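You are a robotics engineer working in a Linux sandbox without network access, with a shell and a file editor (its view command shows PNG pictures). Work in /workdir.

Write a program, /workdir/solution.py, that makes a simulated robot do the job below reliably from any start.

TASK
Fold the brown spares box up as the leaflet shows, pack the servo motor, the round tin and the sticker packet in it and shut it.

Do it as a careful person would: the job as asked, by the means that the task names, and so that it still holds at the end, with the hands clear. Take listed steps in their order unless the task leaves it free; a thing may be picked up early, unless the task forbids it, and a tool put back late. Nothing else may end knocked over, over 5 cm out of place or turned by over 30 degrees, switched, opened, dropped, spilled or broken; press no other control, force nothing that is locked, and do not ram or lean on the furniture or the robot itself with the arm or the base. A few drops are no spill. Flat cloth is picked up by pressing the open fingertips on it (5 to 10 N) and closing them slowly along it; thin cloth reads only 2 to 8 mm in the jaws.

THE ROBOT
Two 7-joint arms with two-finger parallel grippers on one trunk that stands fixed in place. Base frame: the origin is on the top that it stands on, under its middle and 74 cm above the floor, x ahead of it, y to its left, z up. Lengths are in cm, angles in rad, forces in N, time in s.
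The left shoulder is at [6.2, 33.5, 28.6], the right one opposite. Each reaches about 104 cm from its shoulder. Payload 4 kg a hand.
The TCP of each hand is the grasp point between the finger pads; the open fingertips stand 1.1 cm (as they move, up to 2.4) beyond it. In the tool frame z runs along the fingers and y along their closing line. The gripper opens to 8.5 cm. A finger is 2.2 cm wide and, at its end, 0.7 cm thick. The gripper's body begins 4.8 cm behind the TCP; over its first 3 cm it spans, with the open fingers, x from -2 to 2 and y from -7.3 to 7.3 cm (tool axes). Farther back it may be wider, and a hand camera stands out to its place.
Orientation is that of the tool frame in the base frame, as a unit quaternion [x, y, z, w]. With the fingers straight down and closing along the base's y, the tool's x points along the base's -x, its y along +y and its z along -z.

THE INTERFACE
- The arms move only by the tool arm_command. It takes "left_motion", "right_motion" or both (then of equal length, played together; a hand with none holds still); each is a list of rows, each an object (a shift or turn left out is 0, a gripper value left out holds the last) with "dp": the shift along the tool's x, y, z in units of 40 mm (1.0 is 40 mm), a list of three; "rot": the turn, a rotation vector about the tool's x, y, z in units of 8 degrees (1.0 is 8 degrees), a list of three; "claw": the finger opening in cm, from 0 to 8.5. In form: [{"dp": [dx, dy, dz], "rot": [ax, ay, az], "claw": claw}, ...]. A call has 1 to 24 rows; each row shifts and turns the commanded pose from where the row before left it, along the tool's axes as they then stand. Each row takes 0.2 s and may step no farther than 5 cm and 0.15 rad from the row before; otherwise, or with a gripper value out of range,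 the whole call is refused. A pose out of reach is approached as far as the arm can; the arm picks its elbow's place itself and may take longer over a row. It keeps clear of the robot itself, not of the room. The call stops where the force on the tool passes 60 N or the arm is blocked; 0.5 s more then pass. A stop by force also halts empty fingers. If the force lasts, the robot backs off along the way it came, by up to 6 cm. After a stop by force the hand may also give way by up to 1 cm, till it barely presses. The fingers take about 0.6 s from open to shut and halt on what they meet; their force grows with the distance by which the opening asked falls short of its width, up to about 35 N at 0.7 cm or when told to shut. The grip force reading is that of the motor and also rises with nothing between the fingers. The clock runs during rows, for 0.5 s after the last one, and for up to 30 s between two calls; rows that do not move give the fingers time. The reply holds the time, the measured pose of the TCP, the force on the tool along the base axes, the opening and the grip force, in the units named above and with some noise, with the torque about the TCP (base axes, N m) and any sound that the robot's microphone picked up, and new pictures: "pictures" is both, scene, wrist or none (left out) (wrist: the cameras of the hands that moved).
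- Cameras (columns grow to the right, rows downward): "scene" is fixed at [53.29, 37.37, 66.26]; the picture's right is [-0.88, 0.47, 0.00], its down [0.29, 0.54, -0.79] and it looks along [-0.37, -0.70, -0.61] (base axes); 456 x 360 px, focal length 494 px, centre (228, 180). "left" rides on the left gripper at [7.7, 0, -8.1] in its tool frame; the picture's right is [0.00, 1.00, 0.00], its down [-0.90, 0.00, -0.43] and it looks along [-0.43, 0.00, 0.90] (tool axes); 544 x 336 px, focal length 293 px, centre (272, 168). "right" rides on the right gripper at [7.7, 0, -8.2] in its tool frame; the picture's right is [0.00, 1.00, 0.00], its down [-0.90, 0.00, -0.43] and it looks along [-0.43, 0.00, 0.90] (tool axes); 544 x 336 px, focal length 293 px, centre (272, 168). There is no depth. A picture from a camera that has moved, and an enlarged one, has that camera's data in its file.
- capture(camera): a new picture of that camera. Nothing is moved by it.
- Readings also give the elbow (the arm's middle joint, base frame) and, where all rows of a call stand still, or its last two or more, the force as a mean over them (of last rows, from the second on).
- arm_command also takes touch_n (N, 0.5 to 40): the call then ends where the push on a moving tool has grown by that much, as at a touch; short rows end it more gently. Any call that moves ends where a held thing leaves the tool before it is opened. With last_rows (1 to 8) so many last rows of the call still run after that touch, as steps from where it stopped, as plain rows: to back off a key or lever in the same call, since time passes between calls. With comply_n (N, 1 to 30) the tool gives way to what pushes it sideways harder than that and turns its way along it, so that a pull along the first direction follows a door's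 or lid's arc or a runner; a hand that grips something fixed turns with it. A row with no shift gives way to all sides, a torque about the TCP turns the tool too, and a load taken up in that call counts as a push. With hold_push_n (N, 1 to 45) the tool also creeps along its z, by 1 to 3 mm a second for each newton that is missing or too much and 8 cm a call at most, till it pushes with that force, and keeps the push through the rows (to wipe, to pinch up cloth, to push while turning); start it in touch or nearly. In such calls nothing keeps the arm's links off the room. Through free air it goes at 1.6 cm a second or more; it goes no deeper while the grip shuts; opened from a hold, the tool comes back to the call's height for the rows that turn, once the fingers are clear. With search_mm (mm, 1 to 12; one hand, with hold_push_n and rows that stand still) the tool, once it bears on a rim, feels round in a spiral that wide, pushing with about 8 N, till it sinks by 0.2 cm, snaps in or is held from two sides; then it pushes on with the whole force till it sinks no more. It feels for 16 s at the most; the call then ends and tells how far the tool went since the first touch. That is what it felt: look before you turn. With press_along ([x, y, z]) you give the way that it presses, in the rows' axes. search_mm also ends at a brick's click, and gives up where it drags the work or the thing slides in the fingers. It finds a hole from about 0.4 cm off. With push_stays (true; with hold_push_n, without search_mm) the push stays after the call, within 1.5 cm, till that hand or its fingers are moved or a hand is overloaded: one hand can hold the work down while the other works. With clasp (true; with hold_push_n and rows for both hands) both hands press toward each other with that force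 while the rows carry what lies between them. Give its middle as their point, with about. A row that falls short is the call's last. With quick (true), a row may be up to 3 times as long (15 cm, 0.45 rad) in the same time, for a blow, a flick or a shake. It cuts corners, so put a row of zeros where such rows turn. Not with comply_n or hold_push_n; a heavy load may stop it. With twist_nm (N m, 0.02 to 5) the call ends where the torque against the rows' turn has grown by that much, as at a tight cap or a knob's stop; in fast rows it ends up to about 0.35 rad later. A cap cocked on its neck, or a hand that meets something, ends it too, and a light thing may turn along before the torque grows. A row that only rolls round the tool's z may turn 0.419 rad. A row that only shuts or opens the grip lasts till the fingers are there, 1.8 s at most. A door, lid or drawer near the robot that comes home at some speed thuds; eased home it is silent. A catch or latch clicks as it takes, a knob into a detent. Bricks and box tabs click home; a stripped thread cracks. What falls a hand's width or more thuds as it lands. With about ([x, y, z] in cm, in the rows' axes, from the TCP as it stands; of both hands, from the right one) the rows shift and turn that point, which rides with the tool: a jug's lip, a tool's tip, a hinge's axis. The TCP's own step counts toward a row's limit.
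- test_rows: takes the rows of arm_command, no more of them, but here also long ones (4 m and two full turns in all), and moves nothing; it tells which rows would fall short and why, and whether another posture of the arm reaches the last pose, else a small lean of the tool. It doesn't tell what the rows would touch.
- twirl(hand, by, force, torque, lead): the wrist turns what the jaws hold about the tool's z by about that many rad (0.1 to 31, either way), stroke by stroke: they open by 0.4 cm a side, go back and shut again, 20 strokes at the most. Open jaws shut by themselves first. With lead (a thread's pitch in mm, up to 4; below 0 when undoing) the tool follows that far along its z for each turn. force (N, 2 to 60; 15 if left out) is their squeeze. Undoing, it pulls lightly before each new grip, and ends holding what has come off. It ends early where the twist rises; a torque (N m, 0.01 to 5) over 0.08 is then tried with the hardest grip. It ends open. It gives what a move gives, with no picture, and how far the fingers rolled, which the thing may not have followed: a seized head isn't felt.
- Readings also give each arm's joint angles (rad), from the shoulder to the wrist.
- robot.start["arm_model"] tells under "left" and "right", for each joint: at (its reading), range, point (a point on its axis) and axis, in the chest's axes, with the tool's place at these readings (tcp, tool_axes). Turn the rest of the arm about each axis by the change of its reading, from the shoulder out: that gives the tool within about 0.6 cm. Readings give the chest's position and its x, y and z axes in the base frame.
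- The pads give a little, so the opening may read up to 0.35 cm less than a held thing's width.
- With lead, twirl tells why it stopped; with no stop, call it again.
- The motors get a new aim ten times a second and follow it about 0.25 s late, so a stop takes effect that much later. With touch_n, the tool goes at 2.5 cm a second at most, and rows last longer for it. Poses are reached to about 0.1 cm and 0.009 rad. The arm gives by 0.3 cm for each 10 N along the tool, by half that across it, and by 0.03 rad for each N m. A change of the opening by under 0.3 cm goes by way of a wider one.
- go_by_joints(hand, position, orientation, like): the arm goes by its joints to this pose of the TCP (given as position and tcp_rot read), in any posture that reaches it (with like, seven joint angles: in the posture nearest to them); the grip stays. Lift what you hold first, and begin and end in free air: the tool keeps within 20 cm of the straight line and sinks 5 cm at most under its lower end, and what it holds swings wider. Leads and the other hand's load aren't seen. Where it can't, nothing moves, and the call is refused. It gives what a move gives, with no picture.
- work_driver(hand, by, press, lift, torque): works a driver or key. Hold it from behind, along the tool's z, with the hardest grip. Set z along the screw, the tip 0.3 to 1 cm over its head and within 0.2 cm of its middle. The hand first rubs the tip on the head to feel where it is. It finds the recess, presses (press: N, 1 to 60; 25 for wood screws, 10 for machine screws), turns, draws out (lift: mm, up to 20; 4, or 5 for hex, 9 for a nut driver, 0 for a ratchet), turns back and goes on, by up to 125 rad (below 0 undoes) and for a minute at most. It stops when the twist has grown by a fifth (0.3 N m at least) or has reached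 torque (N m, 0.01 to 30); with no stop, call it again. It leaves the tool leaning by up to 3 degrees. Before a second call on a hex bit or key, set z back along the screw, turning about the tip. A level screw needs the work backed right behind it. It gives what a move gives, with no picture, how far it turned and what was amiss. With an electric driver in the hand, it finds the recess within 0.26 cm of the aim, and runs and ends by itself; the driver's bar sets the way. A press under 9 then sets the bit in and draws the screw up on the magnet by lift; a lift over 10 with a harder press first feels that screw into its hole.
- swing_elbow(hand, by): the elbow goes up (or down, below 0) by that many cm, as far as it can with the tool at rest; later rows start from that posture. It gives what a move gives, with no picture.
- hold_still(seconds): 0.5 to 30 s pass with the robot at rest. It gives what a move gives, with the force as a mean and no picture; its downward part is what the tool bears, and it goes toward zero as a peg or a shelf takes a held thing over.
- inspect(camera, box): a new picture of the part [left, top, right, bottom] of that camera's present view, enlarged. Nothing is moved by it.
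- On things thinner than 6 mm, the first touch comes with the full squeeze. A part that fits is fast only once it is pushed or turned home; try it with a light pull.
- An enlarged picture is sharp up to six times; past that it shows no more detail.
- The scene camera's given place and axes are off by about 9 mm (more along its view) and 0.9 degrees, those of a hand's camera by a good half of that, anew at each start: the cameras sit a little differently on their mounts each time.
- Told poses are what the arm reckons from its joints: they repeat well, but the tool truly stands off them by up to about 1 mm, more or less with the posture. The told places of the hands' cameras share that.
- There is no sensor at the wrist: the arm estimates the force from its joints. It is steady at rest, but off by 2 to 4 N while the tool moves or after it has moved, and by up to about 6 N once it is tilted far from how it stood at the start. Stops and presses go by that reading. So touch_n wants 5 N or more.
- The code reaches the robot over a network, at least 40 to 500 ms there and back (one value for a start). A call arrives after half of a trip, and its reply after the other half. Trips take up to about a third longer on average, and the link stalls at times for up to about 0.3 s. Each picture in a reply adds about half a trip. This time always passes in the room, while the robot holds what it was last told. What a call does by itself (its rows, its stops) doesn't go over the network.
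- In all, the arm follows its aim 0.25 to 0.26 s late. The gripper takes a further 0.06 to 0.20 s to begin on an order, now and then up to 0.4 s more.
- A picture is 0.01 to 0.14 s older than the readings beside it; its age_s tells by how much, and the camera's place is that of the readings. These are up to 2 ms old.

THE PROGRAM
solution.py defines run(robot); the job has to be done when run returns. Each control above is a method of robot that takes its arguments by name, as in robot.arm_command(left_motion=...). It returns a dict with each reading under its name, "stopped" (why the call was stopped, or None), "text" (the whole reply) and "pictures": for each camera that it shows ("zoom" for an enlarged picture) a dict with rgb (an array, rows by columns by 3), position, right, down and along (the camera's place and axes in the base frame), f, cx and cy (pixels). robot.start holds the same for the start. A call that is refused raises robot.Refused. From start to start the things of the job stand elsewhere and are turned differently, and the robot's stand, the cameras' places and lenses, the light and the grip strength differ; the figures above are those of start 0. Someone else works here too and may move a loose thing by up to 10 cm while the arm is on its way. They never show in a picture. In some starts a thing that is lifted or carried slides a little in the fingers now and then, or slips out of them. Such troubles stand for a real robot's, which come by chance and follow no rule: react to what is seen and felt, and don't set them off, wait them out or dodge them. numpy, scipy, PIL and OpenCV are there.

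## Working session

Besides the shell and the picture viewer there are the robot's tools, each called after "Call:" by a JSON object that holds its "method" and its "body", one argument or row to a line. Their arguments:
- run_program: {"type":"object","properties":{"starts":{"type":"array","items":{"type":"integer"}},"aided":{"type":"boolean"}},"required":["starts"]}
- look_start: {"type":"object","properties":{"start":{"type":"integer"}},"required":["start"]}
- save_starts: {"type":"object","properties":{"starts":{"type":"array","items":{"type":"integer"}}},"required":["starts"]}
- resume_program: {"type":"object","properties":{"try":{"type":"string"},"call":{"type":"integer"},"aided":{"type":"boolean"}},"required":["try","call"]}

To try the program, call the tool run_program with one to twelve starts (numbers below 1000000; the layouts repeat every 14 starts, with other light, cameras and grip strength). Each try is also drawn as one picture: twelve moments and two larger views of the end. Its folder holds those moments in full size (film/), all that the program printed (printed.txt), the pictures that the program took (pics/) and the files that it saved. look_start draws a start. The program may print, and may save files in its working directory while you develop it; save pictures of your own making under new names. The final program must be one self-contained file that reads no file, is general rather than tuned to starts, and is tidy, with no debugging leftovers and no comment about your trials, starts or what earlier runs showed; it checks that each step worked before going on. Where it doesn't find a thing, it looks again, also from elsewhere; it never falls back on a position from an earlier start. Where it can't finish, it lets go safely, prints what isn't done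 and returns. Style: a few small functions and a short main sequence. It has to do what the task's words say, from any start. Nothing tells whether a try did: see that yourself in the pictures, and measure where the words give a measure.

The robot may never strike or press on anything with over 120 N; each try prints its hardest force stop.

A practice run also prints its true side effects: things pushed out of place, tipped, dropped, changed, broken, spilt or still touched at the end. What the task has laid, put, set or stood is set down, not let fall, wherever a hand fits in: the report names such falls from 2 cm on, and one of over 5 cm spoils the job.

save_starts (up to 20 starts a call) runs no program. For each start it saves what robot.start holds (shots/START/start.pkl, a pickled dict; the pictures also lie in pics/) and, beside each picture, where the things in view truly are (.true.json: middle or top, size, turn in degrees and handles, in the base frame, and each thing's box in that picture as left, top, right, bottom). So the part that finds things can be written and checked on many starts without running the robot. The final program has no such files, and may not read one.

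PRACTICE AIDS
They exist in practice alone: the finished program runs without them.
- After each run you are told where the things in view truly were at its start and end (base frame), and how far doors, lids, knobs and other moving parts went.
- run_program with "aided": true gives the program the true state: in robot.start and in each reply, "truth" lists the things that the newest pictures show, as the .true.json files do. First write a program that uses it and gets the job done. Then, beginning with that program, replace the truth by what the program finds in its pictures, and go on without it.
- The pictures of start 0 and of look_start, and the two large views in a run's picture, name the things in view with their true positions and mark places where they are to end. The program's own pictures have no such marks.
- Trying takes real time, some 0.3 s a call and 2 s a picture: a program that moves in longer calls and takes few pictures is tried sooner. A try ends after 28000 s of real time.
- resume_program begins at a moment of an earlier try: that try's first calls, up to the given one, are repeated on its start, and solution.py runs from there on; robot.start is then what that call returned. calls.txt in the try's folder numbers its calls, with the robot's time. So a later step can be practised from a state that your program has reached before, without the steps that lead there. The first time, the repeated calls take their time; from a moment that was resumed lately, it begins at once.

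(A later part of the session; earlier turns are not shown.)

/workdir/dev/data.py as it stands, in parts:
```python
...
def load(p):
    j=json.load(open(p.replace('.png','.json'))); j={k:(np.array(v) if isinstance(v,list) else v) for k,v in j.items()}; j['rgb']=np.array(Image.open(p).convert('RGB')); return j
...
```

```bash
cd /workdir; cat src/e_pack.py src/f_main.py src/z_log.py
```

```text
# ---------------------------------------------------------------- packing

class Kind(NamedTuple):
    """How a thing is found, its length and width, and its place in the box."""
    find: object
    length: float
    width: float
    slot: tuple


KINDS = {"servo motor": Kind(find_servo, 5.4, 4.2, (-3.3, -2.8)),
         "round tin": Kind(find_tin, 4.3, 4.3, (2.8, 0)),
         "sticker packet": Kind(find_packet, 5.5, 3.6, (-3.3, 2.8))}
LOOKOUTS = [Way(vec(*place), hand_axes(*angles), 8.5) for place, angles in (
    ((38, -32, 26), (0,)), ((30, -44, 26), (90, 20, -90)), ((28, -47, 24), (0, 12)), ((37, -27, 24), (-90,)))]


def find_thing(arm, name, last):
    """Looks for a thing from where the hand is, over its last place and from elsewhere. Returns it and that view."""
    over_last = [Way(last.centre + vec(4, 0, 22), hand_axes(0), 8.5)] if last else []
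    sightings = []
    for post in (None, *over_last, *LOOKOUTS):
        with suppress(Trouble):
            view = arm.view(post)
            sightings.append((KINDS[name].find(view), view))
        if sightings[-1][0].doubt < 1:
            break
    thing, view = min(sightings, key=lambda sighting: sighting[0].doubt)
    if thing.doubt > 2.7:
        raise Trouble(f"the {name} is nowhere to be seen")
    return thing, view


def sight_things(views):
    """The things that these views show well enough, by name."""
    best = {name: min(map(kind.find, views), key=lambda thing: thing.doubt) for name, kind in KINDS.items()}
    return {name: thing for name, thing in best.items() if thing.doubt < 2}


def rim(kind, thing):
    """Points round the top edge of a thing."""
    points = np.array([level(azimuth) for azimuth in range(0, 360, 30)])
    if kind.length > kind.width:
        points = np.clip(1.9 * points, -1, 1)
    return thing.centre + 2 * UP + points * vec(kind.length, kind.width, 0) / 2 @ turn(UP, thing.azimuth).T


def distances(points, others):
    """How far each point is, seen from above, from the nearest of the others."""
    return KDTree(others[:, :2]).query(points[:, :2])[0]


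def clearance(way, room, obstacles):
    """How near the hand comes to the leaflet or an obstacle when it goes straight down on the waypoint."""
    balls = hand_balls(way)
    gaps = balls[:, None, :3] - obstacles
    gaps[..., 2] = np.maximum(gaps[..., 2], 0)
    return (np.minimum(np.linalg.norm(gaps, axis=2).min(1), room.gap(balls[:, :3])) - balls[:, 3]).min()


def choose_grasp(arm, room, kind, thing, obstacles, least_lean):
    """The best grasp that is clear and in reach, its azimuth and whether the hand then also fits into the box."""
    grasps = []
    for twist, lean in product(range(0, 360, 90 if kind.length > kind.width else 20), range(least_lean, 45, 5)):
        azimuth, (c, s), width = thing.azimuth + twist, cs(lean), kind.length if twist % 180 else kind.width
        askew = abs((azimuth - azimuth_of(thing.centre - arm.shoulder) + 180) % 360 - 180)
        tips = thing.centre + UP * (0.35 + 1.1 * s) - 0.6 * s / c * level(azimuth)
        way = tip_way(tips, hand_axes(azimuth, lean), width).opened(width + 2.2)
        fits = lean <= 15 and width == kind.width
        if askew < 110 and arm.spare_reach(way.wrist()) > 1.6:
            merit = min(clearance(way, room, obstacles), 0.8) + 0.4 * fits - lean / 60 - askew / 600
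            grasps.append((merit, way, azimuth, fits))
    if not grasps:
        raise Trouble("a thing to pack lies out of reach")
    return max(grasps, key=lambda grasp: grasp[0])[1:]


def take(arm, kind, thing, way):
    """Checks from close above that the thing is still there, feels down and grips. Returns whether it has it."""
    arm.enter(way.moved(7 * UP).opened(8.5), 20)
    for _ in range(2):
        nearer = kind.find(arm.view())
        if nearer.doubt < 2 * max(thing.doubt, 1) and np.linalg.norm(nearer.centre - thing.centre) < 1.2:
            arm.go(way.moved(nearer.centre - thing.centre + 5 * UP))
            return not arm.touch(-UP, 5, 8) and arm.grip(0) > 1.5
        arm.go(arm.aim.back(4))
    return False


def free_spot(room, kind, thing, obstacles, busy, lean):
    """The nearest clear spot on the table that is in reach of a hand leaning outward by this much."""
    spots, half = vec(*product(np.arange(14, 62, 0.5), np.arange(-54, 0, 0.5), [0])), kind.length / 2
    wrist = np.linalg.norm(spots - FEET[0], axis=1) + HAND * cs(lean)[1]
    spare = np.min([KDTree(obstacles).query(spots + 7 * UP)[0] - 7.2, room.gap(spots) - 8,
                    distances(spots, np.vstack([obstacles, *busy])) - half - 2.8,
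                    2 * (room.inside(spots) - half - 1.6), 2 * room.between_ends(spots), 3 * (wrist - 27)], axis=0)
    return spots[np.argmax(np.minimum(spare, 0) - np.linalg.norm(spots - thing.centre, axis=1) / 30)]


def carry(arm, way, thing, goal, twist, obstacles):
    """Carries a thing that was gripped at this waypoint to just over the goal, no higher than it has to."""
    passed = obstacles[distances(obstacles, np.linspace(thing.centre, goal, 30)) < 6]
    lift, R = UP * np.clip(2 + passed[:, 2].max(initial=0), 3, 7.5), turn(UP, twist)
    end = Way(goal + R @ (way.p - thing.centre), R @ way.R, 0)
    arm.go(arm.aim.moved(lift), end.moved(lift), end.moved(2 * UP), holding=True)


def move_thing(job, name, lies_well, busy, into=None):
    """Moves a thing till its rim lies well: into the box if the grasp fits in, else to a spot off the busy points."""
    arm, kind, least_lean = job.near, KINDS[name], 0 if into else 10
    for _ in range(10):
        thing, view = find_thing(arm, name, job.things.get(name))
        job.things[name] = thing
        if lies_well(rim(kind, thing)):
            return
        known = {**job.things, **sight_things([view])}
        others = [rim(KINDS[other], known[other]) for other in known if other != name]
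        obstacles = np.vstack([job.box.point(card_points(job.fold, 1)), *others])
        way, azimuth, fits = choose_grasp(arm, job.room, kind, thing, obstacles, least_lean)
        if into and fits:
            goal, heading = into.point((*kind.slot, 0.2)), into.azimuth
        else:
            goal = free_spot(job.room, kind, thing, obstacles, busy, least_lean)
            heading = azimuth_of(goal - arm.shoulder)
        if take(arm, kind, thing, way):
            carry(arm, way, thing, goal, heading - azimuth, obstacles)
            job.things[name] = thing._replace(centre=goal)
        arm.let_go()
    raise Trouble(f"the {name} could not be moved to its place")


# ---------------------------------------------------------------- the job

WORK = Frame(34.8, -16.3, 0)
SPREAD = (13, 13, 36)


def posts(arm, site):
    """Where a hand's camera sees the site, as far as in reach: from its own side, the front and the other side."""
    ways = [site.tcp_way((u, v * arm.side, z), hand_axes(camera * arm.side, lean), 8.5)
            for u, v, z, camera, lean in ((-4, 18, 28, 90, 15), (8, 4, 26, 0, 5), (-4, -3, 28, -90, 0))]
    return [way for way in ways if arm.spare_reach(way.wrist()) > 0]


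def expected(wanted, also):
    return dict(also, **{crease: np.mean(span) for crease, span in wanted.items()})


class Job:
    """What is known of the box: where it lies, how far each crease is folded and where each step is to be done."""

    def __init__(self, robot):
        side = 1 if robot.start["left_position"][1] + robot.start["right_position"][1] < 0 else -1
        self.far, self.near = self.arms = (Arm(robot, "left", side), Arm(robot, "right", -side))[::side]
        self.box, self.fold = WORK, dict(FLAT)
        self.room, self.site, self.sites, self.things = None, WORK, {}, {}

    def views(self, count):
        """Pictures by both hands from so many of their posts, or with none from where they are."""
        if not count:
            return [arm.view() for arm in self.arms]
        for arm in self.arms[::-1]:
            with suppress(Trouble):
                arm.stand_at(posts(arm, self.site)[0])
        return [arm.view(post) for arm in self.arms for post in posts(arm, self.site)[count - 1::-1]]

    def look(self, creases=(), guesses=({},), holding=False):
        """Finds the box, at its last place or farther off, in one of the guessed shapes; measures these creases."""
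        for count in (0, 0) if holding else (1, 3):
            views, fits = self.views(count), []
            for guess, moved in product(guesses, (False, True)):
                fold = {**self.fold, **guess}
                near = search_card(views, fold, self.box, SPREAD) if moved else self.box
                fits.append(measure_card(views, near, fold, creases))
                if fits[-1][2] > 0.82:
                    break
            box, fold, share = max(fits, key=lambda fit: fit[2])
            if share > 0.6:
                self.box, self.fold = box, fold
                return
        raise Trouble("the box is not seen in the shape that it should have")

    def calibrate(self, spread):
        """Finds the flat card and learns from it how the hands' cameras sit on their mounts. Returns the views."""
        views = self.views(3)
        near = fit_card(views, search_card(views, self.fold, self.box, spread), self.fold, (20, 10))[0]
        self.box, _, share = fit_card(views, near, self.fold, (10, 6, 3, 2, 2), [arm.mount for arm in self.arms])
        if share < 0.6:
            raise Trouble("the flat box is not seen clearly")
        return views

    def place(self, site):
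        """Slides the box to a site, in legs so short that it is found again after each."""
        self.site = site
        for leeway in np.linspace(0.9, 1.8, 8):
            if np.all(np.abs(self.box.pose - site.pose) < leeway * vec(1, 1, 3)):
                return
            goal = self.box.toward(site, 16 / max(np.linalg.norm(site.origin - self.box.origin), 16))
            at_sides = [arm for arm, side in ((self.near, "side-"), (self.far, "side+")) if self.fold[side] > 60]
            if at_sides:
                shift_tray(at_sides, self.box, goal)
            else:
                drag_card(self.far, self.box, goal)
            self.box = goal
            self.look()
        raise Trouble("the box would not slide to where both hands reach it")

    def step(self, name, action, wanted, also=(), tries=3, holding=False):
        """Does the action till each crease in wanted is seen within its range. Also tells other creases' new angles."""
        for _ in range(tries):
            if name in self.sites:
                self.place(self.sites[name])
            before, trouble = dict(self.fold), None
            try:
                action()
            except Trouble as error:
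                if holding:
                    raise
                trouble = error
                self.let_go()
            after = expected(wanted, also)
            halfway = {crease: (before[crease] + angle) / 2 for crease, angle in after.items()}
            self.look(list(wanted), (before, halfway, after) if trouble else (after, halfway, before), holding)
            if not trouble and all(low <= self.fold[crease] <= high for crease, (low, high) in wanted.items()):
                return
        raise trouble or Trouble(f"{name} would not fold")

    def let_go(self):
        """Frees both hands, a shut one that may be holding the card down last."""
        for arm in sorted(self.arms, key=lambda arm: -arm.pose.claw):
            with suppress(Trouble):
                arm.let_go(4)


class Rehearsal:
    """Takes the job's place to choose a site for each step and to gather the points that must be kept clear."""

    def __init__(self, job):
        self.far, self.near = self.arms = [StandIn(arm) for arm in job.arms]
        self.box, self.fold, self.room = ORIGIN, dict(job.fold), job.room
        self.start, self.usual, self.sites, self.busy = job.box, WORK, {}, []

    def look(self, *_, **__):
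        pass

    def step(self, name, action, wanted, also=(), holding=False, **_):
        with suppress(Trouble):
            action()
        if holding:
            return
        site = self.sites[name] = choose_site(self.room, self.arms, self.fold, self.start, self.usual)
        self.busy += [self.start.toward(site, share).point(card_points(self.fold)) for share in np.linspace(0, 1, 12)]
        for arm in self.arms:
            self.busy += [site.point(ball[:3]) for ball in np.vstack(arm.balls) if ball[2] - ball[3] < 2.2]
            arm.balls, arm.touches = [], []
        self.start = self.usual = site.moved(self.box.origin)
        self.box, self.fold = ORIGIN, {**self.fold, **expected(wanted, also)}


def clear_table(job, busy):
    """Sets aside the things to pack that lie in the way of the card or the hands, the longest first."""
    def lies_clear(points):
        return distances(points, np.vstack(busy)).min() > 0.8

    for name in sorted(job.things, key=lambda name: -KINDS[name].length):
        if not lies_clear(rim(KINDS[name], job.things[name])):
            move_thing(job, name, lies_clear, busy)
            job.look()


def lay_out(job):
    """Looks the table over, plans where each step has room and slides the card to the first site."""
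    views = job.calibrate((24, 21, 78))
    job.things = sight_things(views)
    job.room = Room(views, job.box, job.things.values())
    rehearsal = Rehearsal(job)
    for stage in (fold_tray, fold_lid, shut_box):
        stage(rehearsal)
    job.sites = rehearsal.sites
    clear_table(job, rehearsal.busy)
    job.place(next(iter(job.sites.values())))
    job.calibrate(SPREAD)


def fold_tray(job):
    far, near = job.arms
    square, splayed = (78, 110), (60, 98)
    job.step("the far side", lambda: fold_side(far, near, job.box, job.fold["side+"]), {"side+": (72, 104)})
    job.step("the near side", lambda: fold_side(near, far, job.box, job.fold["side-"]), {"side-": (72, 104)})
    job.step("the far back ear", lambda: fold_back_ear(far, near, job.box), {"side+": splayed, "back ear+": square})
    job.step("the near back ear", lambda: fold_back_ear(near, far, job.box), {"side-": splayed, "back ear-": square})
    job.step("the far front ear", lambda: fold_front_ear(far, near, job.box, 1), {"front ear+": square})
    job.step("the near front ear", lambda: fold_front_ear(far, near, job.box, -1), {"front ear-": square})
    job.step("the sides", lambda: straighten_sides(job.arms, job.box), {"side+": (81, 97), "side-": (81, 97)})
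    job.step("the front wall", lambda: crease_front(near, far, job.box),
             {"front wall": (20, 52), "inner wall": (25, 75)})
    far.clicks = near.clicks = 0
    job.step("the inner wall", lambda: lock_front(far, near, job.box), {"front wall": (80, 102)},
             {"wall top": 90, "inner wall": 90, "side+": 90, "side-": 90})


def crease_lid(job):
    """Raises the back wall and, with the lid held upright, folds the wings and then the flap."""
    (far, near), box = job.arms, job.box
    raise_back_wall(far, near, box, job.fold["back wall"])
    job.box = box.moved(1.1 * U)
    job.look(["back wall"], [{"back wall": 77, "lid": 13}], holding=True)
    for arm, holder, wing in ((far, near, "wing+"), (near, far, "wing-")):
        pinch(holder, "the lid")
        job.step(f"the {arm.name} wing", lambda: fold_wing(arm, box), {wing: (80, 112)}, holding=True)
        if arm is far:
            hand_lid_over(near, far, box)
    fold_flap(far, near, job.box)


def fold_lid(job):
    job.step("the wings and the flap", lambda: crease_lid(job),
             {"back wall": (15, 49), "wing+": (78, 114), "wing-": (78, 114), "flap": (40, 80)}, {"lid": 0}, tries=4)


def fill_box(job):
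    """Slides the empty box to where it will be shut and packs the things clear of where wings and flap come down."""
    def lies_inside(points):
        u, v, _ = job.box.local(points).T
        return -8 < u.min() and u.max() < 6.2 and np.abs(v).max() < 7

    job.place(job.sites.pop("the lid"))
    for name in KINDS:
        move_thing(job, name, lies_inside, (), job.box)


def shut_box(job):
    job.look(["back wall"])
    job.step("the lid", lambda: shut_lid(job.far, job.near, job.box, job.fold),
             {"back wall": (80, 100), "lid": (80, 100)}, {"flap": 88})
    if job.fold["back wall"] + job.fold["lid"] < 175:
        raise Trouble("the lid stands ajar")


def run(robot):
    job = Job(robot)
    stages = {"laying the card out": lay_out, "folding the tray": fold_tray, "folding the lid": fold_lid,
              "packing": fill_box, "shutting the box": shut_box}
    for done, stage in enumerate(stages.values()):
        try:
            stage(job)
        except Trouble as trouble:
            job.let_go()
            print(f"Not done: {', '.join(list(stages)[done:])} ({trouble}).")
            return
    print("The box is folded, packed and shut.")


import pickle, traceback
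np.set_printoptions(precision=1, suppress=True, linewidth=200)
_log=open('log.txt','w'); _print=print
def print(*a):
    _log.write(' '.join(str(x) for x in a)+'\n'); _log.flush()
    if a and str(a[0]).startswith(('Not done','The box','Traceback')): _print(*a)
NAMES={'right side':'side+','left side':'side-','right front ear':'front ear+','left front ear':'front ear-','right back ear':'back ear+','left back ear':'back ear-','front wall':'front wall','wall top':'wall top','inner wall':'inner wall','back wall':'back wall','lid':'lid','right lid wing':'wing+','left lid wing':'wing-','lid flap':'flap'}
ABBR={'side+':'S+','side-':'S-','front ear+':'FE+','front ear-':'FE-','back ear+':'BE+','back ear-':'BE-','front wall':'FW','wall top':'WT','inner wall':'IW','back wall':'BW','lid':'LID','wing+':'W+','wing-':'W-','flap':'FL'}
TRUE={}; COUNT=[0]; FLIP=[1]
_ai=Arm.__init__
def _init(s,*a): _ai(s,*a); FLIP[0]=s.flip[1]
Arm.__init__=_init
def truefold():
    return {(v if FLIP[0]>0 else v.translate(str.maketrans('+-','-+'))):TRUE[k]['now'] for k,v in NAMES.items() if k in TRUE}
class Spy:
    def __init__(s,robot): s.r=robot; s.start=robot.start; s.Refused=robot.Refused
    def __getattr__(s,name):
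        def f(**kw):
            COUNT[0]+=1
            try: r=getattr(s.r,name)(**kw)
            except s.Refused as e: COUNT[0]-=1; print('refused',name,str(e)[:200]); raise
            for x in r.get('truth') or []: TRUE[x['name'].replace('brown spares box ','')]=x
            if r.get('stopped') and 'as much as was asked' not in r['stopped'] and not DRAG: print(f'[{COUNT[0]}]','lost' if 'held thing left' in r['stopped'] else r['stopped'][:100])
            for l in r['text'].split('\n'):
                if l.startswith('heard') or 'out of reach' in l: print(f'[{COUNT[0]}]',l[:150])
            for h in ('left','right'):
                if h+'_ft_force' in r and np.linalg.norm(r[h+"_ft_force"])>42: print(f'[{COUNT[0]}] F',h,np.round(r[h+'_ft_force']),np.array(r[h+'_position']))
            return r
        return f
_measure=measure_card
def measure_card(views,box,fold,creases):
    r=_measure(views,box,fold,creases)
    tf=truefold()
    print(f'[{COUNT[0]}]',r[0].pose,f'q{r[2]:.2f}',*[f'{ABBR[k]}={r[1][k]:.0f}'+(f'({tf[k]:.0f})' if k in tf else '') for k in creases])
    pickle.dump(dict(pics=[v.picture for v in views],flip=FLIP[0],mounts=[v.mount.copy() for v in views],box=box.pose,fold=dict(fold),creases=creases,got=(r[0].pose,r[1],r[2]),true=tf),open(f'v{COUNT[0]:03d}_look.pkl','wb'))
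    return r
_cal=Job.calibrate
def calibrate(job,*a):
    try: return _cal(job,*a)
    finally: print(f'[{COUNT[0]}] cal',job.box.pose,*[str(a.mount.round(1)) for a in job.arms])
Job.calibrate=calibrate
def _wrap(name,find):
    def f(view):
        t=find(view)
        if sys._getframe(1).f_code.co_name in('find_thing','take'):
            print(f'[{COUNT[0]}]',name[:9],t.centre[:2],f'{t.azimuth:.0f} d{t.doubt:.1f}')
            pickle.dump(dict(pics=[view.picture],flip=FLIP[0],mounts=[view.mount.copy()]),open(f'v{COUNT[0]:03d}_thing.pkl','wb'))
        return t
    return f
import sys
for _k in KINDS: KINDS[_k]=KINDS[_k]._replace(find=_wrap(_k,KINDS[_k].find))
_ct=clear_table
def clear_table(job,busy):
    print('room',job.room.edge.pose,job.room.leaflet and job.room.leaflet.pose,*[f'{k[:3]}{t.centre[:2]}' for k,t in job.things.items()]); print(*dict.fromkeys(str(s.pose) for s in job.sites.values())); _ct(job,busy)
_dc=drag_card
DRAG=[]
def drag_card(arm,box,goal):
    print('drag'); DRAG.append(1)
    try: _dc(arm,box,goal)
    finally: DRAG.clear()
_st=shift_tray
def shift_tray(*a): print('shift'); _st(*a)
_hc=Arm.holds_card
def holds_card(s):
    r=_hc(s)
    if not r and not isinstance(s,StandIn):
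        print(f'[{COUNT[0]}] nohold',s.name,s.pose.claw,s.pose.p)
        for c in('left','right'): s.robot.capture(camera=c)
    return r
Arm.holds_card=holds_card
_lg=Job.let_go
def let_go(job): print(f'[{COUNT[0]}] LETGO',sys.exc_info()[1]); _lg(job)
Job.let_go=let_go
_run=run
def run(robot):
    try: _run(Spy(robot))
    except Exception: print(traceback.format_exc())
```

```bash
cd /workdir; ls runs/078_start218 runs/078_start218/film; ls runs/078_start218/pics | wc -l; ls runs/078_start218/*.pkl | tail -30
```

```text
runs/078_start218:
calls.txt
film
film.png
log.txt
pics
printed.txt
solution.py
v025_thing.pkl
v028_thing.pkl
v036_thing.pkl
v040_look.pkl
v041_thing.pkl
v044_thing.pkl
v052_thing.pkl
v056_look.pkl
v069_look.pkl
v080_look.pkl
v110_look.pkl
v122_look.pkl
v142_look.pkl
v154_look.pkl
v171_look.pkl
v181_look.pkl
v198_look.pkl
v215_look.pkl
v232_look.pkl
v244_look.pkl
v259_look.pkl
v271_look.pkl
v291_look.pkl
v303_look.pkl
v332_look.pkl
v344_look.pkl
v361_look.pkl
v371_look.pkl
v386_look.pkl
v405_look.pkl
v415_look.pkl
v432_look.pkl
v434_look.pkl
v444_look.pkl
v454_look.pkl
v480_look.pkl
v497_look.pkl
v499_look.pkl
v509_look.pkl

runs/078_start218/film:
00_0s.png
01_51s.png
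02_89s.png
03_129s.png
04_186s.png
05_267s.png
06_355s.png
07_497s.png
08_706s.png
09_892s.png
10_1050s.png
11_1231s.png
178
runs/078_start218/v080_look.pkl
runs/078_start218/v110_look.pkl
runs/078_start218/v122_look.pkl
runs/078_start218/v142_look.pkl
runs/078_start218/v154_look.pkl
runs/078_start218/v171_look.pkl
runs/078_start218/v181_look.pkl
runs/078_start218/v198_look.pkl
runs/078_start218/v215_look.pkl
runs/078_start218/v232_look.pkl
runs/078_start218/v244_look.pkl
runs/078_start218/v259_look.pkl
runs/078_start218/v271_look.pkl
runs/078_start218/v291_look.pkl
runs/078_start218/v303_look.pkl
runs/078_start218/v332_look.pkl
runs/078_start218/v344_look.pkl
runs/078_start218/v361_look.pkl
runs/078_start218/v371_look.pkl
runs/078_start218/v386_look.pkl
runs/078_start218/v405_look.pkl
runs/078_start218/v415_look.pkl
runs/078_start218/v432_look.pkl
runs/078_start218/v434_look.pkl
runs/078_start218/v444_look.pkl
runs/078_start218/v454_look.pkl
runs/078_start218/v480_look.pkl
runs/078_start218/v497_look.pkl
runs/078_start218/v499_look.pkl
runs/078_start218/v509_look.pkl
```

View /workdir/runs/078_start218/film.png

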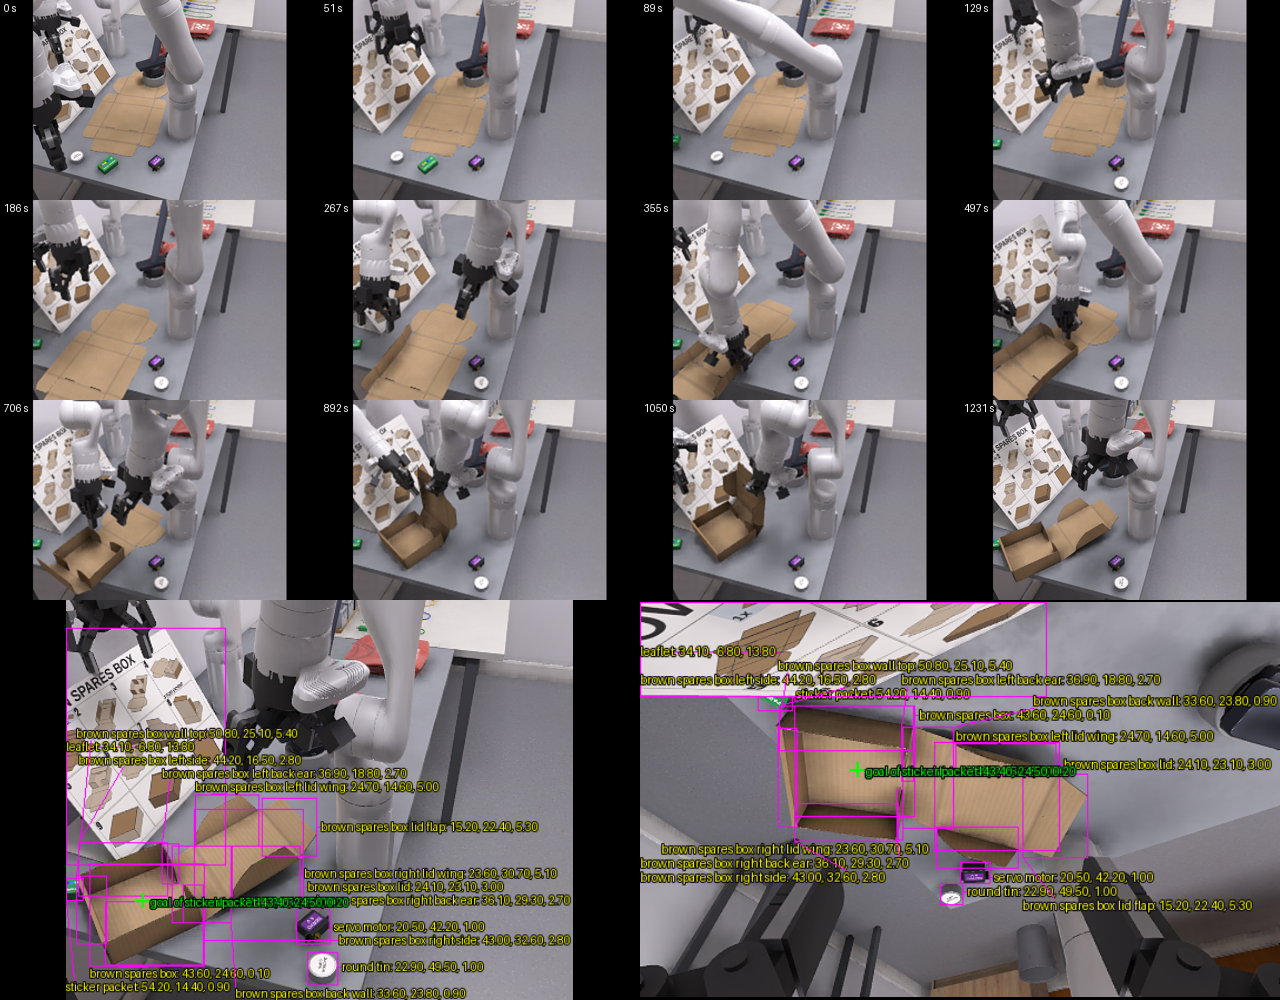

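```bash
cd /workdir; for s in 204 232; do echo == $s; sed -n '/FW=9[0-9]$/,$p' runs/078_start$s/log.txt | head -40; done; for s in 200 201 202 203 205 206 207 212 213; do echo == $s; grep -E "BW=|W\+=|W-=|LETGO|lost|nohold|refused|F " runs/078_start$s/log.txt | cut -c1-110; done
```

```text
== 204
[328] [ 38.5 -24.9 -13.7] q1.00 FW=91
shift
[340] [ 33.  -22.5 -15.1] q0.97
[357] [ 34.5 -23.1 -15.3] q0.93 BW=72
[367] [ 34.5 -22.9 -14.9] q0.78 W+=91
[367] [ 34.5 -22.9 -15. ] q0.78 W+=91
[367] [ 34.5 -22.9 -15. ] q0.79 W+=89
[367] [ 34.5 -22.9 -15. ] q0.79 W+=90
[367] [ 34.5 -22.9 -15.1] q0.78 W+=86
[367] [ 34.5 -22.9 -15.1] q0.79 W+=86
[382] [ 34.3 -22.9 -14.9] q0.81 W-=93
[382] [ 34.3 -22.9 -14.9] q0.81 W-=93
[382] [ 34.3 -22.9 -14.9] q0.81 W-=93
[382] [ 34.3 -22.9 -14.9] q0.81 W-=93
[382] [ 34.3 -22.9 -14.9] q0.81 W-=96
[382] [ 34.3 -22.9 -14.9] q0.81 W-=93
[401] [ 34.3 -22.8 -14.4] q0.90 BW=31 W+=95 W-=95 FL=63
shift
[413] [ 38.5 -23.4   5. ] q0.91
[414] servo mot [ 20.8 -41.8] 160 d0.5
[417] servo mot [ 20.7 -41.7] 162 d0.4
[425] servo mot [ 32.4 -38.6] 169 d0.3
[428] servo mot [ 32.5 -38.5] 170 d0.3
[436] servo mot [ 35.4 -26.5] 10 d0.7
[437] round tin [ 23.1 -49.1] 0 d0.2
[440] round tin [ 22.8 -49.4] 0 d0.2
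[448] round tin [ 41.2 -23. ] 0 d0.2
[449] sticker p [0. 0.] 0 dinf
[452] sticker p [ 54.3 -13.9] 22 d0.1
[455] sticker p [ 54.4 -13.9] 22 d0.2
[463] sticker p [ 34.7 -20.7] 4 d0.0
[467] [ 38.5 -23.7   4.8] q0.90 BW=31
[475] left hand out of reach, approached as far as the arm can: row 13 (row 13: joint 6 at its end (1 is at the shoulder); short by 0.4 cm and 0.017 rad)
[492] [ 39.4 -23.6   5. ] q1.00 BW=85 LID=93
The box is folded, packed and shut.
== 232
[343] [ 38.2 -25.1 -10.2] q1.00 FW=91
shift
[355] [ 32.9 -22.4 -15.1] q0.97
[372] [ 33.9 -22.5 -14.6] q0.95 BW=70
[382] [ 33.7 -22.3 -14.6] q0.71 W+=105
[382] [ 33.7 -22.3 -14.8] q0.78 W+=97
[382] [ 33.7 -22.3 -14.6] q0.72 W+=103
[382] [ 33.7 -22.3 -14.8] q0.79 W+=99
[382] [ 33.7 -22.3 -14.6] q0.71 W+=101
[382] [ 33.7 -22.3 -14.8] q0.78 W+=97
[397] [ 33.9 -22.6 -15.3] q0.83 W-=94
[416] [ 33.8 -22.5 -15.2] q0.91 BW=32 W+=93 W-=93 FL=61
shift
[428] [ 38.5 -22.9   2.3] q0.92
[429] servo mot [ 20.5 -41.6] 161 d0.6
[432] servo mot [ 20.5 -41.6] 156 d0.5
[440] servo mot [ 32.4 -38.6] 169 d0.3
[443] servo mot [ 32.5 -38.6] 169 d0.4
[451] servo mot [ 35.2 -25.9] 4 d0.4
[452] round tin [ 23.1 -49.1] 0 d0.2
[455] round tin [ 22.9 -49.6] 0 d0.2
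[463] round tin [ 41.2 -22.9] 0 d0.2
[464] sticker p [0. 0.] 0 dinf
[467] sticker p [ 54.4 -14.3] 21 d0.2
[470] sticker p [ 54.5 -14.4] 21 d0.1
[478] sticker p [ 34.9 -20.1] 180 d0.0
[482] [ 38.5 -23.1   2.4] q0.92 BW=31
[507] [ 39.4 -22.9   2. ] q1.00 BW=87 LID=92
The box is folded, packed and shut.
== 200
[263] [ 36.3 -16.5  -1.3] q0.81 BW=73
[263] [ 36.2 -16.5  -1.5] q0.82 BW=73
[273] [ 36.  -16.7  -1.1] q0.82 W+=95
[273] [ 36.  -16.6  -1.2] q0.82 W+=95
[273] [ 36.  -16.6  -1.2] q0.81 W+=95
[273] [ 36.  -16.6  -1.1] q0.80 W+=97
[273] [ 36.  -16.7  -1.1] q0.78 W+=98
[273] [ 36.  -16.7  -1.1] q0.80 W+=99
[288] [ 36.1 -16.5  -1.2] q0.82 W-=93
[307] [ 36.1 -16.6  -1.4] q0.92 BW=31 W+=94 W-=91 FL=61
[389] [ 36.1 -16.7  -1.5] q0.92 BW=31
[414] [ 36.8 -16.8  -2.6] q1.00 BW=87 LID=92
== 201
[263] [ 36.2 -16.1   1.3] q0.93 BW=75
[273] [ 35.8 -16.    0.8] q0.85 W+=99
[288] [ 35.6 -16.    0.5] q0.85 W-=98
[307] [ 35.7 -15.9   0.5] q0.91 BW=31 W+=94 W-=90 FL=61
[364] [ 35.6 -16.    0.6] q0.92 BW=31
[389] [ 36.4 -15.8  -0.3] q1.00 BW=87 LID=92
== 202
[262] [ 36.7 -16.6  -0.5] q0.81 BW=75
[262] [ 36.7 -16.6  -0.5] q0.80 BW=75
[272] [ 36.5 -16.7  -0. ] q0.84 W+=99
[287] [ 36.7 -16.7  -0.7] q0.83 W-=99
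[306] [ 36.9 -16.6  -0.6] q0.92 BW=30 W+=94 W-=92 FL=61
[369] [ 35.9 -16.7   0. ] q0.93 BW=30
[394] [ 36.6 -16.8  -0.1] q1.00 BW=86 LID=92
== 203
[264] [ 37.4 -16.8   1.9] q0.94 BW=72
[274] [ 37.  -16.8   1.4] q0.85 W+=91
[289] [ 37.2 -16.9   1.3] q0.83 W-=96
[308] [ 37.2 -16.9   1.3] q0.90 BW=30 W+=93 W-=94 FL=62
[382] [ 35.8 -16.4   0.1] q0.91 BW=29
[407] [ 36.7 -16.4  -0.2] q1.00 BW=87 LID=92
== 205
[215] lost
[264] [ 36.1 -16.5   1. ] q0.77 BW=79
[264] [ 36.2 -13.    0.3] q0.59 BW=73
[274] [ 36.  -16.5   0.9] q0.84 W+=96
[289] [ 36.1 -16.5   0.4] q0.82 W-=101
[308] [ 36.  -16.5  -0. ] q0.91 BW=31 W+=97 W-=92 FL=62
[364] [ 36.  -16.8   0. ] q0.91 BW=31
[389] [ 36.6 -16.7  -0. ] q1.00 BW=88 LID=91
== 206
[215] lost
[268] [ 35.7 -15.9   0.6] q0.82 BW=77
[278] [ 35.6 -16.    0.6] q0.83 W+=94
[293] [ 35.9 -16.    0.4] q0.86 W-=97
[312] [ 35.9 -16.    0. ] q0.93 BW=31 W+=93 W-=94 FL=61
[360] [ 35.9 -16.3   0.3] q0.94 BW=31
[385] [ 36.5 -16.1  -0.3] q1.00 BW=87 LID=91
== 207
[262] [ 36.4 -16.2  -0.2] q0.99 BW=68
[272] [ 36.4 -16.4  -0.2] q0.85 W+=95
[287] [ 36.3 -16.5   0.2] q0.82 W-=99
[306] [ 36.3 -16.4   0.3] q0.89 BW=30 W+=94 W-=94 FL=62
[369] [ 36.3 -16.7   0.2] q0.90 BW=30
[394] [ 36.7 -16.6  -0.5] q1.00 BW=87 LID=91
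== 212
[252] [ 37.2 -16.4  -2.3] q0.77 BW=67
[252] [ 37.2 -16.4  -2.2] q0.72 BW=68
[262] [ 37.4 -16.8  -1.9] q0.80 W+=94
[262] [ 37.4 -16.8  -1.9] q0.80 W+=94
[262] [ 37.4 -16.8  -2. ] q0.80 W+=92
[262] [ 37.4 -16.8  -1.9] q0.80 W+=94
[262] [ 37.4 -16.8  -1.9] q0.80 W+=94
[262] [ 37.4 -16.8  -1.9] q0.80 W+=94
[277] [ 37.3 -16.8  -2.4] q0.80 W-=97
[277] [ 37.3 -16.8  -2.4] q0.80 W-=97
[277] [ 37.3 -16.8  -2.4] q0.80 W-=98
[277] [ 37.3 -16.8  -2.4] q0.80 W-=97
[277] [ 37.3 -16.8  -2.4] q0.79 W-=96
[277] [ 37.3 -16.8  -2.4] q0.79 W-=96
[296] [ 37.5 -16.7  -2.8] q0.85 BW=30 W+=95 W-=92 FL=63
[365] [ 36.  -16.6  -1.1] q0.85 BW=30
[390] [ 36.9 -16.4  -2.5] q0.99 BW=87 LID=92
== 213
[263] [ 36.8 -16.7   0.4] q0.84 BW=76
[273] [ 36.6 -16.7   0.5] q0.85 W+=99
[288] [ 36.7 -16.8   0.4] q0.92 W-=98
[307] [ 36.7 -16.7   0.6] q0.93 BW=31 W+=95 W-=93 FL=60
[369] [ 36.8 -16.8  -0. ] q0.92 BW=30
[394] [ 37.4 -16.7   0.2] q1.00 BW=88 LID=91
```

```bash
cd /workdir; cat > dev/pk.py <<'E'
import sys,pickle,numpy as np
from PIL import Image
ims=[]
for f in sys.argv[2:]:
    d=pickle.load(open(f,'rb'))
    for p in d['pics']: ims.append(Image.fromarray(p['rgb']))
c=int(sys.argv[1]); w,h=ims[0].size
m=Image.new('RGB',(c*w,((len(ims)+c-1)//c)*h))
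for i,im in enumerate(ims): m.paste(im,((i%c)*w,(i//c)*h))
m.save('pics/m.png')
E
python3 dev/pk.py 2 runs/078_start218/v344_look.pkl runs/078_start218/v361_look.pkl runs/078_start218/v432_look.pkl runs/078_start218/v497_look.pkl; sed -n 340,365p runs/078_start218/calls.txt | cut -c1-200; cat runs/078_start218/printed.txt | cut -c1-400
```

```text
340 829.0 s arm_command
341 830.1 s go_by_joints
342 831.3 s arm_command
343 831.4 s capture
344 831.5 s capture
345 833.7 s go_by_joints
346 845.7 s go_by_joints
347 847.5 s arm_command
348 849.1 s arm_command
349 852.1 s arm_command
350 854.5 s arm_command
351 859.3 s arm_command
352 860.7 s arm_command
353 861.8 s arm_command
354 862.8 s arm_command
355 863.8 s arm_command
356 864.8 s arm_command
357 866.4 s arm_command
358 868.9 s arm_command
359 871.1 s arm_command
360 871.2 s capture
361 871.3 s capture
362 873.9 s arm_command
363 875.3 s arm_command
364 883.7 s go_by_joints
365 886.0 s go_by_joints
Not done: folding the lid, packing, shutting the box (the box is not seen in the shape that it should have).
```

View /workdir/pics/m.png

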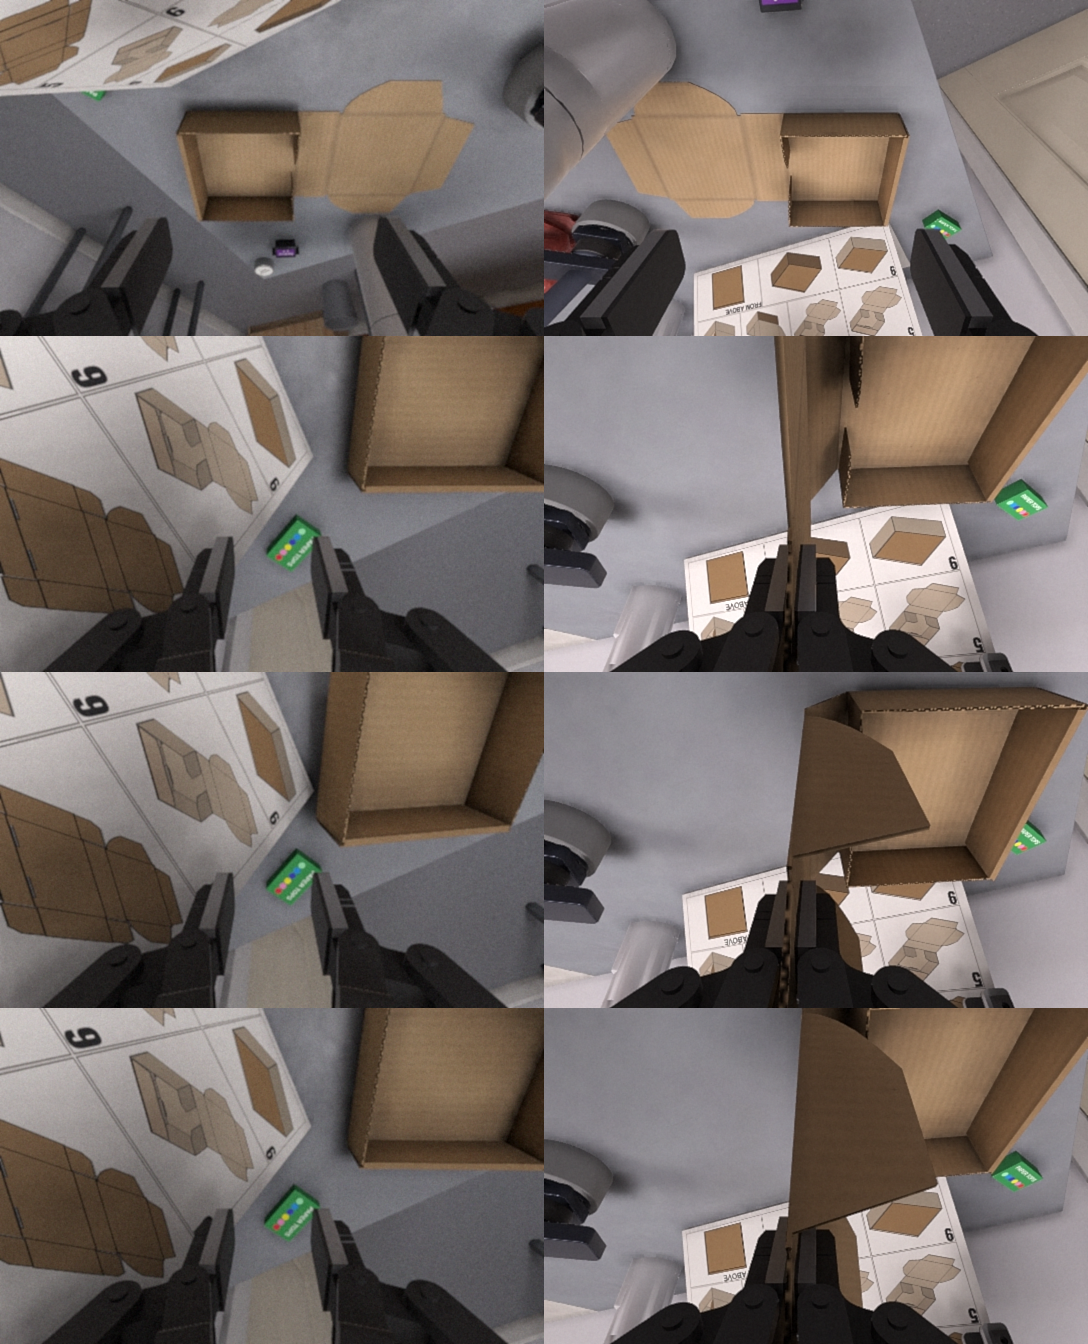

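```bash
cd /workdir; python3 - <<'E'
import pickle,numpy as np
from PIL import Image
def pic(f,i): return Image.fromarray(pickle.load(open(f,'rb'))['pics'][i]['rgb'])
a=pic('runs/078_start218/v361_look.pkl',1).crop((220,0,400,200)).resize((540,600),Image.LANCZOS)
b=pic('runs/078_start204/v357_look.pkl',1).crop((220,0,400,200)).resize((540,600),Image.LANCZOS)
c=pic('runs/078_start218/v344_look.pkl',1).crop((190,95,310,228)).resize((540,600),Image.LANCZOS)
d=pic('runs/078_start218/v405_look.pkl',1).crop((190,85,330,240)).resize((540,600),Image.LANCZOS)
m=Image.new('RGB',(1080,1200))
for i,im in enumerate((a,b,c,d)): m.paste(im,((i%2)*540,(i//2)*600))
m.save('pics/m.png')
E
ls runs/078_start218/pics | sed -n 95,135p | tr '\n' ' '; ls runs/078_start218/ | grep -v pkl; cat dev/state.py; cat src/z_trace.py src/z_x.py
```

```text
302_right.json 302_right.png 303_left.json 303_left.png 314_right.json 314_right.png 315_left.json 315_left.png 336_right.json 336_right.png 337_left.json 337_left.png 348_right.json 348_right.png 349_left.json 349_left.png 379_right.json 379_right.png 380_left.json 380_left.png 391_right.json 391_right.png 392_left.json 392_left.png 409_right.json 409_right.png 410_left.json 410_left.png 420_right.json 420_right.png 421_left.json 421_left.png 436_right.json 436_right.png 437_left.json 437_left.png 455_right.json 455_right.png 456_left.json 456_left.png 466_right.json calls.txt
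film
film.png
log.txt
pics
printed.txt
solution.py
import sys,pickle,numpy as np
D=pickle.load(open(sys.argv[1],'rb')); p,f,q=D['got']; m=D['mounts']
print('STATE=',([round(float(x),3) for x in p],{k:round(float(v),1) for k,v in f.items()},[[round(float(x),3) for x in a] for a in (m[0],m[-1])]))
SAID={}
def short(arms,label='',cams=('right',)):
    for c in cams: arms[0].robot.capture(camera=c)
    f=truefold(); out=[]; b=TRUE['brown spares box']
    for k,v in f.items():
        if abs(v-SAID.get(k,0))>1.5: SAID[k]=v; out.append(f'{ABBR[k]}={v:.0f}')
    for k,v,t in (('x',b['centre'][0],0.15),('y',FLIP[0]*b['centre'][1],0.15),('az',FLIP[0]*(b['yaw']-90),0.9),('tilt',b['tilt'],0.9)):
        if abs(v-SAID.get(k,0))>t: SAID[k]=v; out.append(f'{k}={v:.1f}')
    print(label,*out,*[f'{h[0]}{np.round(F)}' for h,F in FORCE.items() if np.linalg.norm(F)>5])
FORCE={}
_note=Arm.note
def note(s,r):
    _note(s,r)
    for h in('left','right'): FORCE[h]=np.array(r[h+'_ft_force'])
Arm.note=note
_go=Arm.go
TRACE=[]
def go(s,*path,**k):
    if not TRACE: return _go(s,*path,**k)
    if all(w is path[0] or (np.allclose(w.p,path[0].p) and w.claw==path[0].claw) for w in path):
        r=_go(s,*path,**k); short([s],f'{s.name[0]}z{s.pose.p[2]:.1f}o{s.pose.claw:.1f}',TRACE); return r
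    for i,w in enumerate(path):
        r=_go(s,w,**k); short([s],f'{i} o{s.pose.claw:.1f}/{w.claw:.1f} e{s.pose.p-w.p}',TRACE)
    return r
Arm.go=go
def bare(robot,pose,fold=None,mounts=None,side=1):
    job=Job.__new__(Job); job.far,job.near=job.arms=(Arm(robot,'left',side),Arm(robot,'right',-side))[::side]
    job.box=Frame(*pose); job.fold={**FLAT,**(fold or {})}
    job.site,job.sites=WORK,{}
    if mounts: job.far.mount[:],job.near.mount[:]=mounts
    return job

def _run(robot):
    job=Job(robot); far,near=job.arms
    _n=Arm.note
    def note(s,r):
        _n(s,r); s.elbow=vec(*r[s.name+'_elbow'])*s.flip; s.F=vec(*r[s.name+'_ft_force']); s.t=r['time_s']
    Arm.note=note
    def rep(l):
        robot.capture(camera='scene'); print(l,far.t,f'wall {far.elbow@level(45):.1f}',far.F,TRUE['leaflet']['centre'][:2],far.pose.wrist())
    for site in ((37.5,-22.5,-1.8),(34,-21,-12)):
        box=Frame(*site); arm=far; print(site)
        def at(u, v, z=14, lean=45):
            return box.way((u - FRONT, arm.side * (7.72 + v), z), hand_axes(0, lean, 75 * arm.side))
        path = []
        for angle, radius in ((-35, 4.2), (0, 3.7), (25, 3.7),(50, 3.7), (90, 3.9), (163, 3.7)):
            c, s = cs(angle)
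            path.append(at(radius * s - 0.1 * c + (1.1 if angle > 90 else -1.1), radius * c + 0.1 * s + 0.45))
        try:
            arm.jump(at(10, 8.5, 24, 24)); rep('jump'); arm.grip(0)
            arm.jump(at(-3.6, 8.3, 17, 35)); rep('a')
            arm.jump(path[0]); rep('b')
            for w in (*path[1:],at(6.3, -3), at(12, 5, 22, 24)):
                arm.go(w,step=1); rep('p')
        except Trouble as t:
            rep(str(t)[:60])
```

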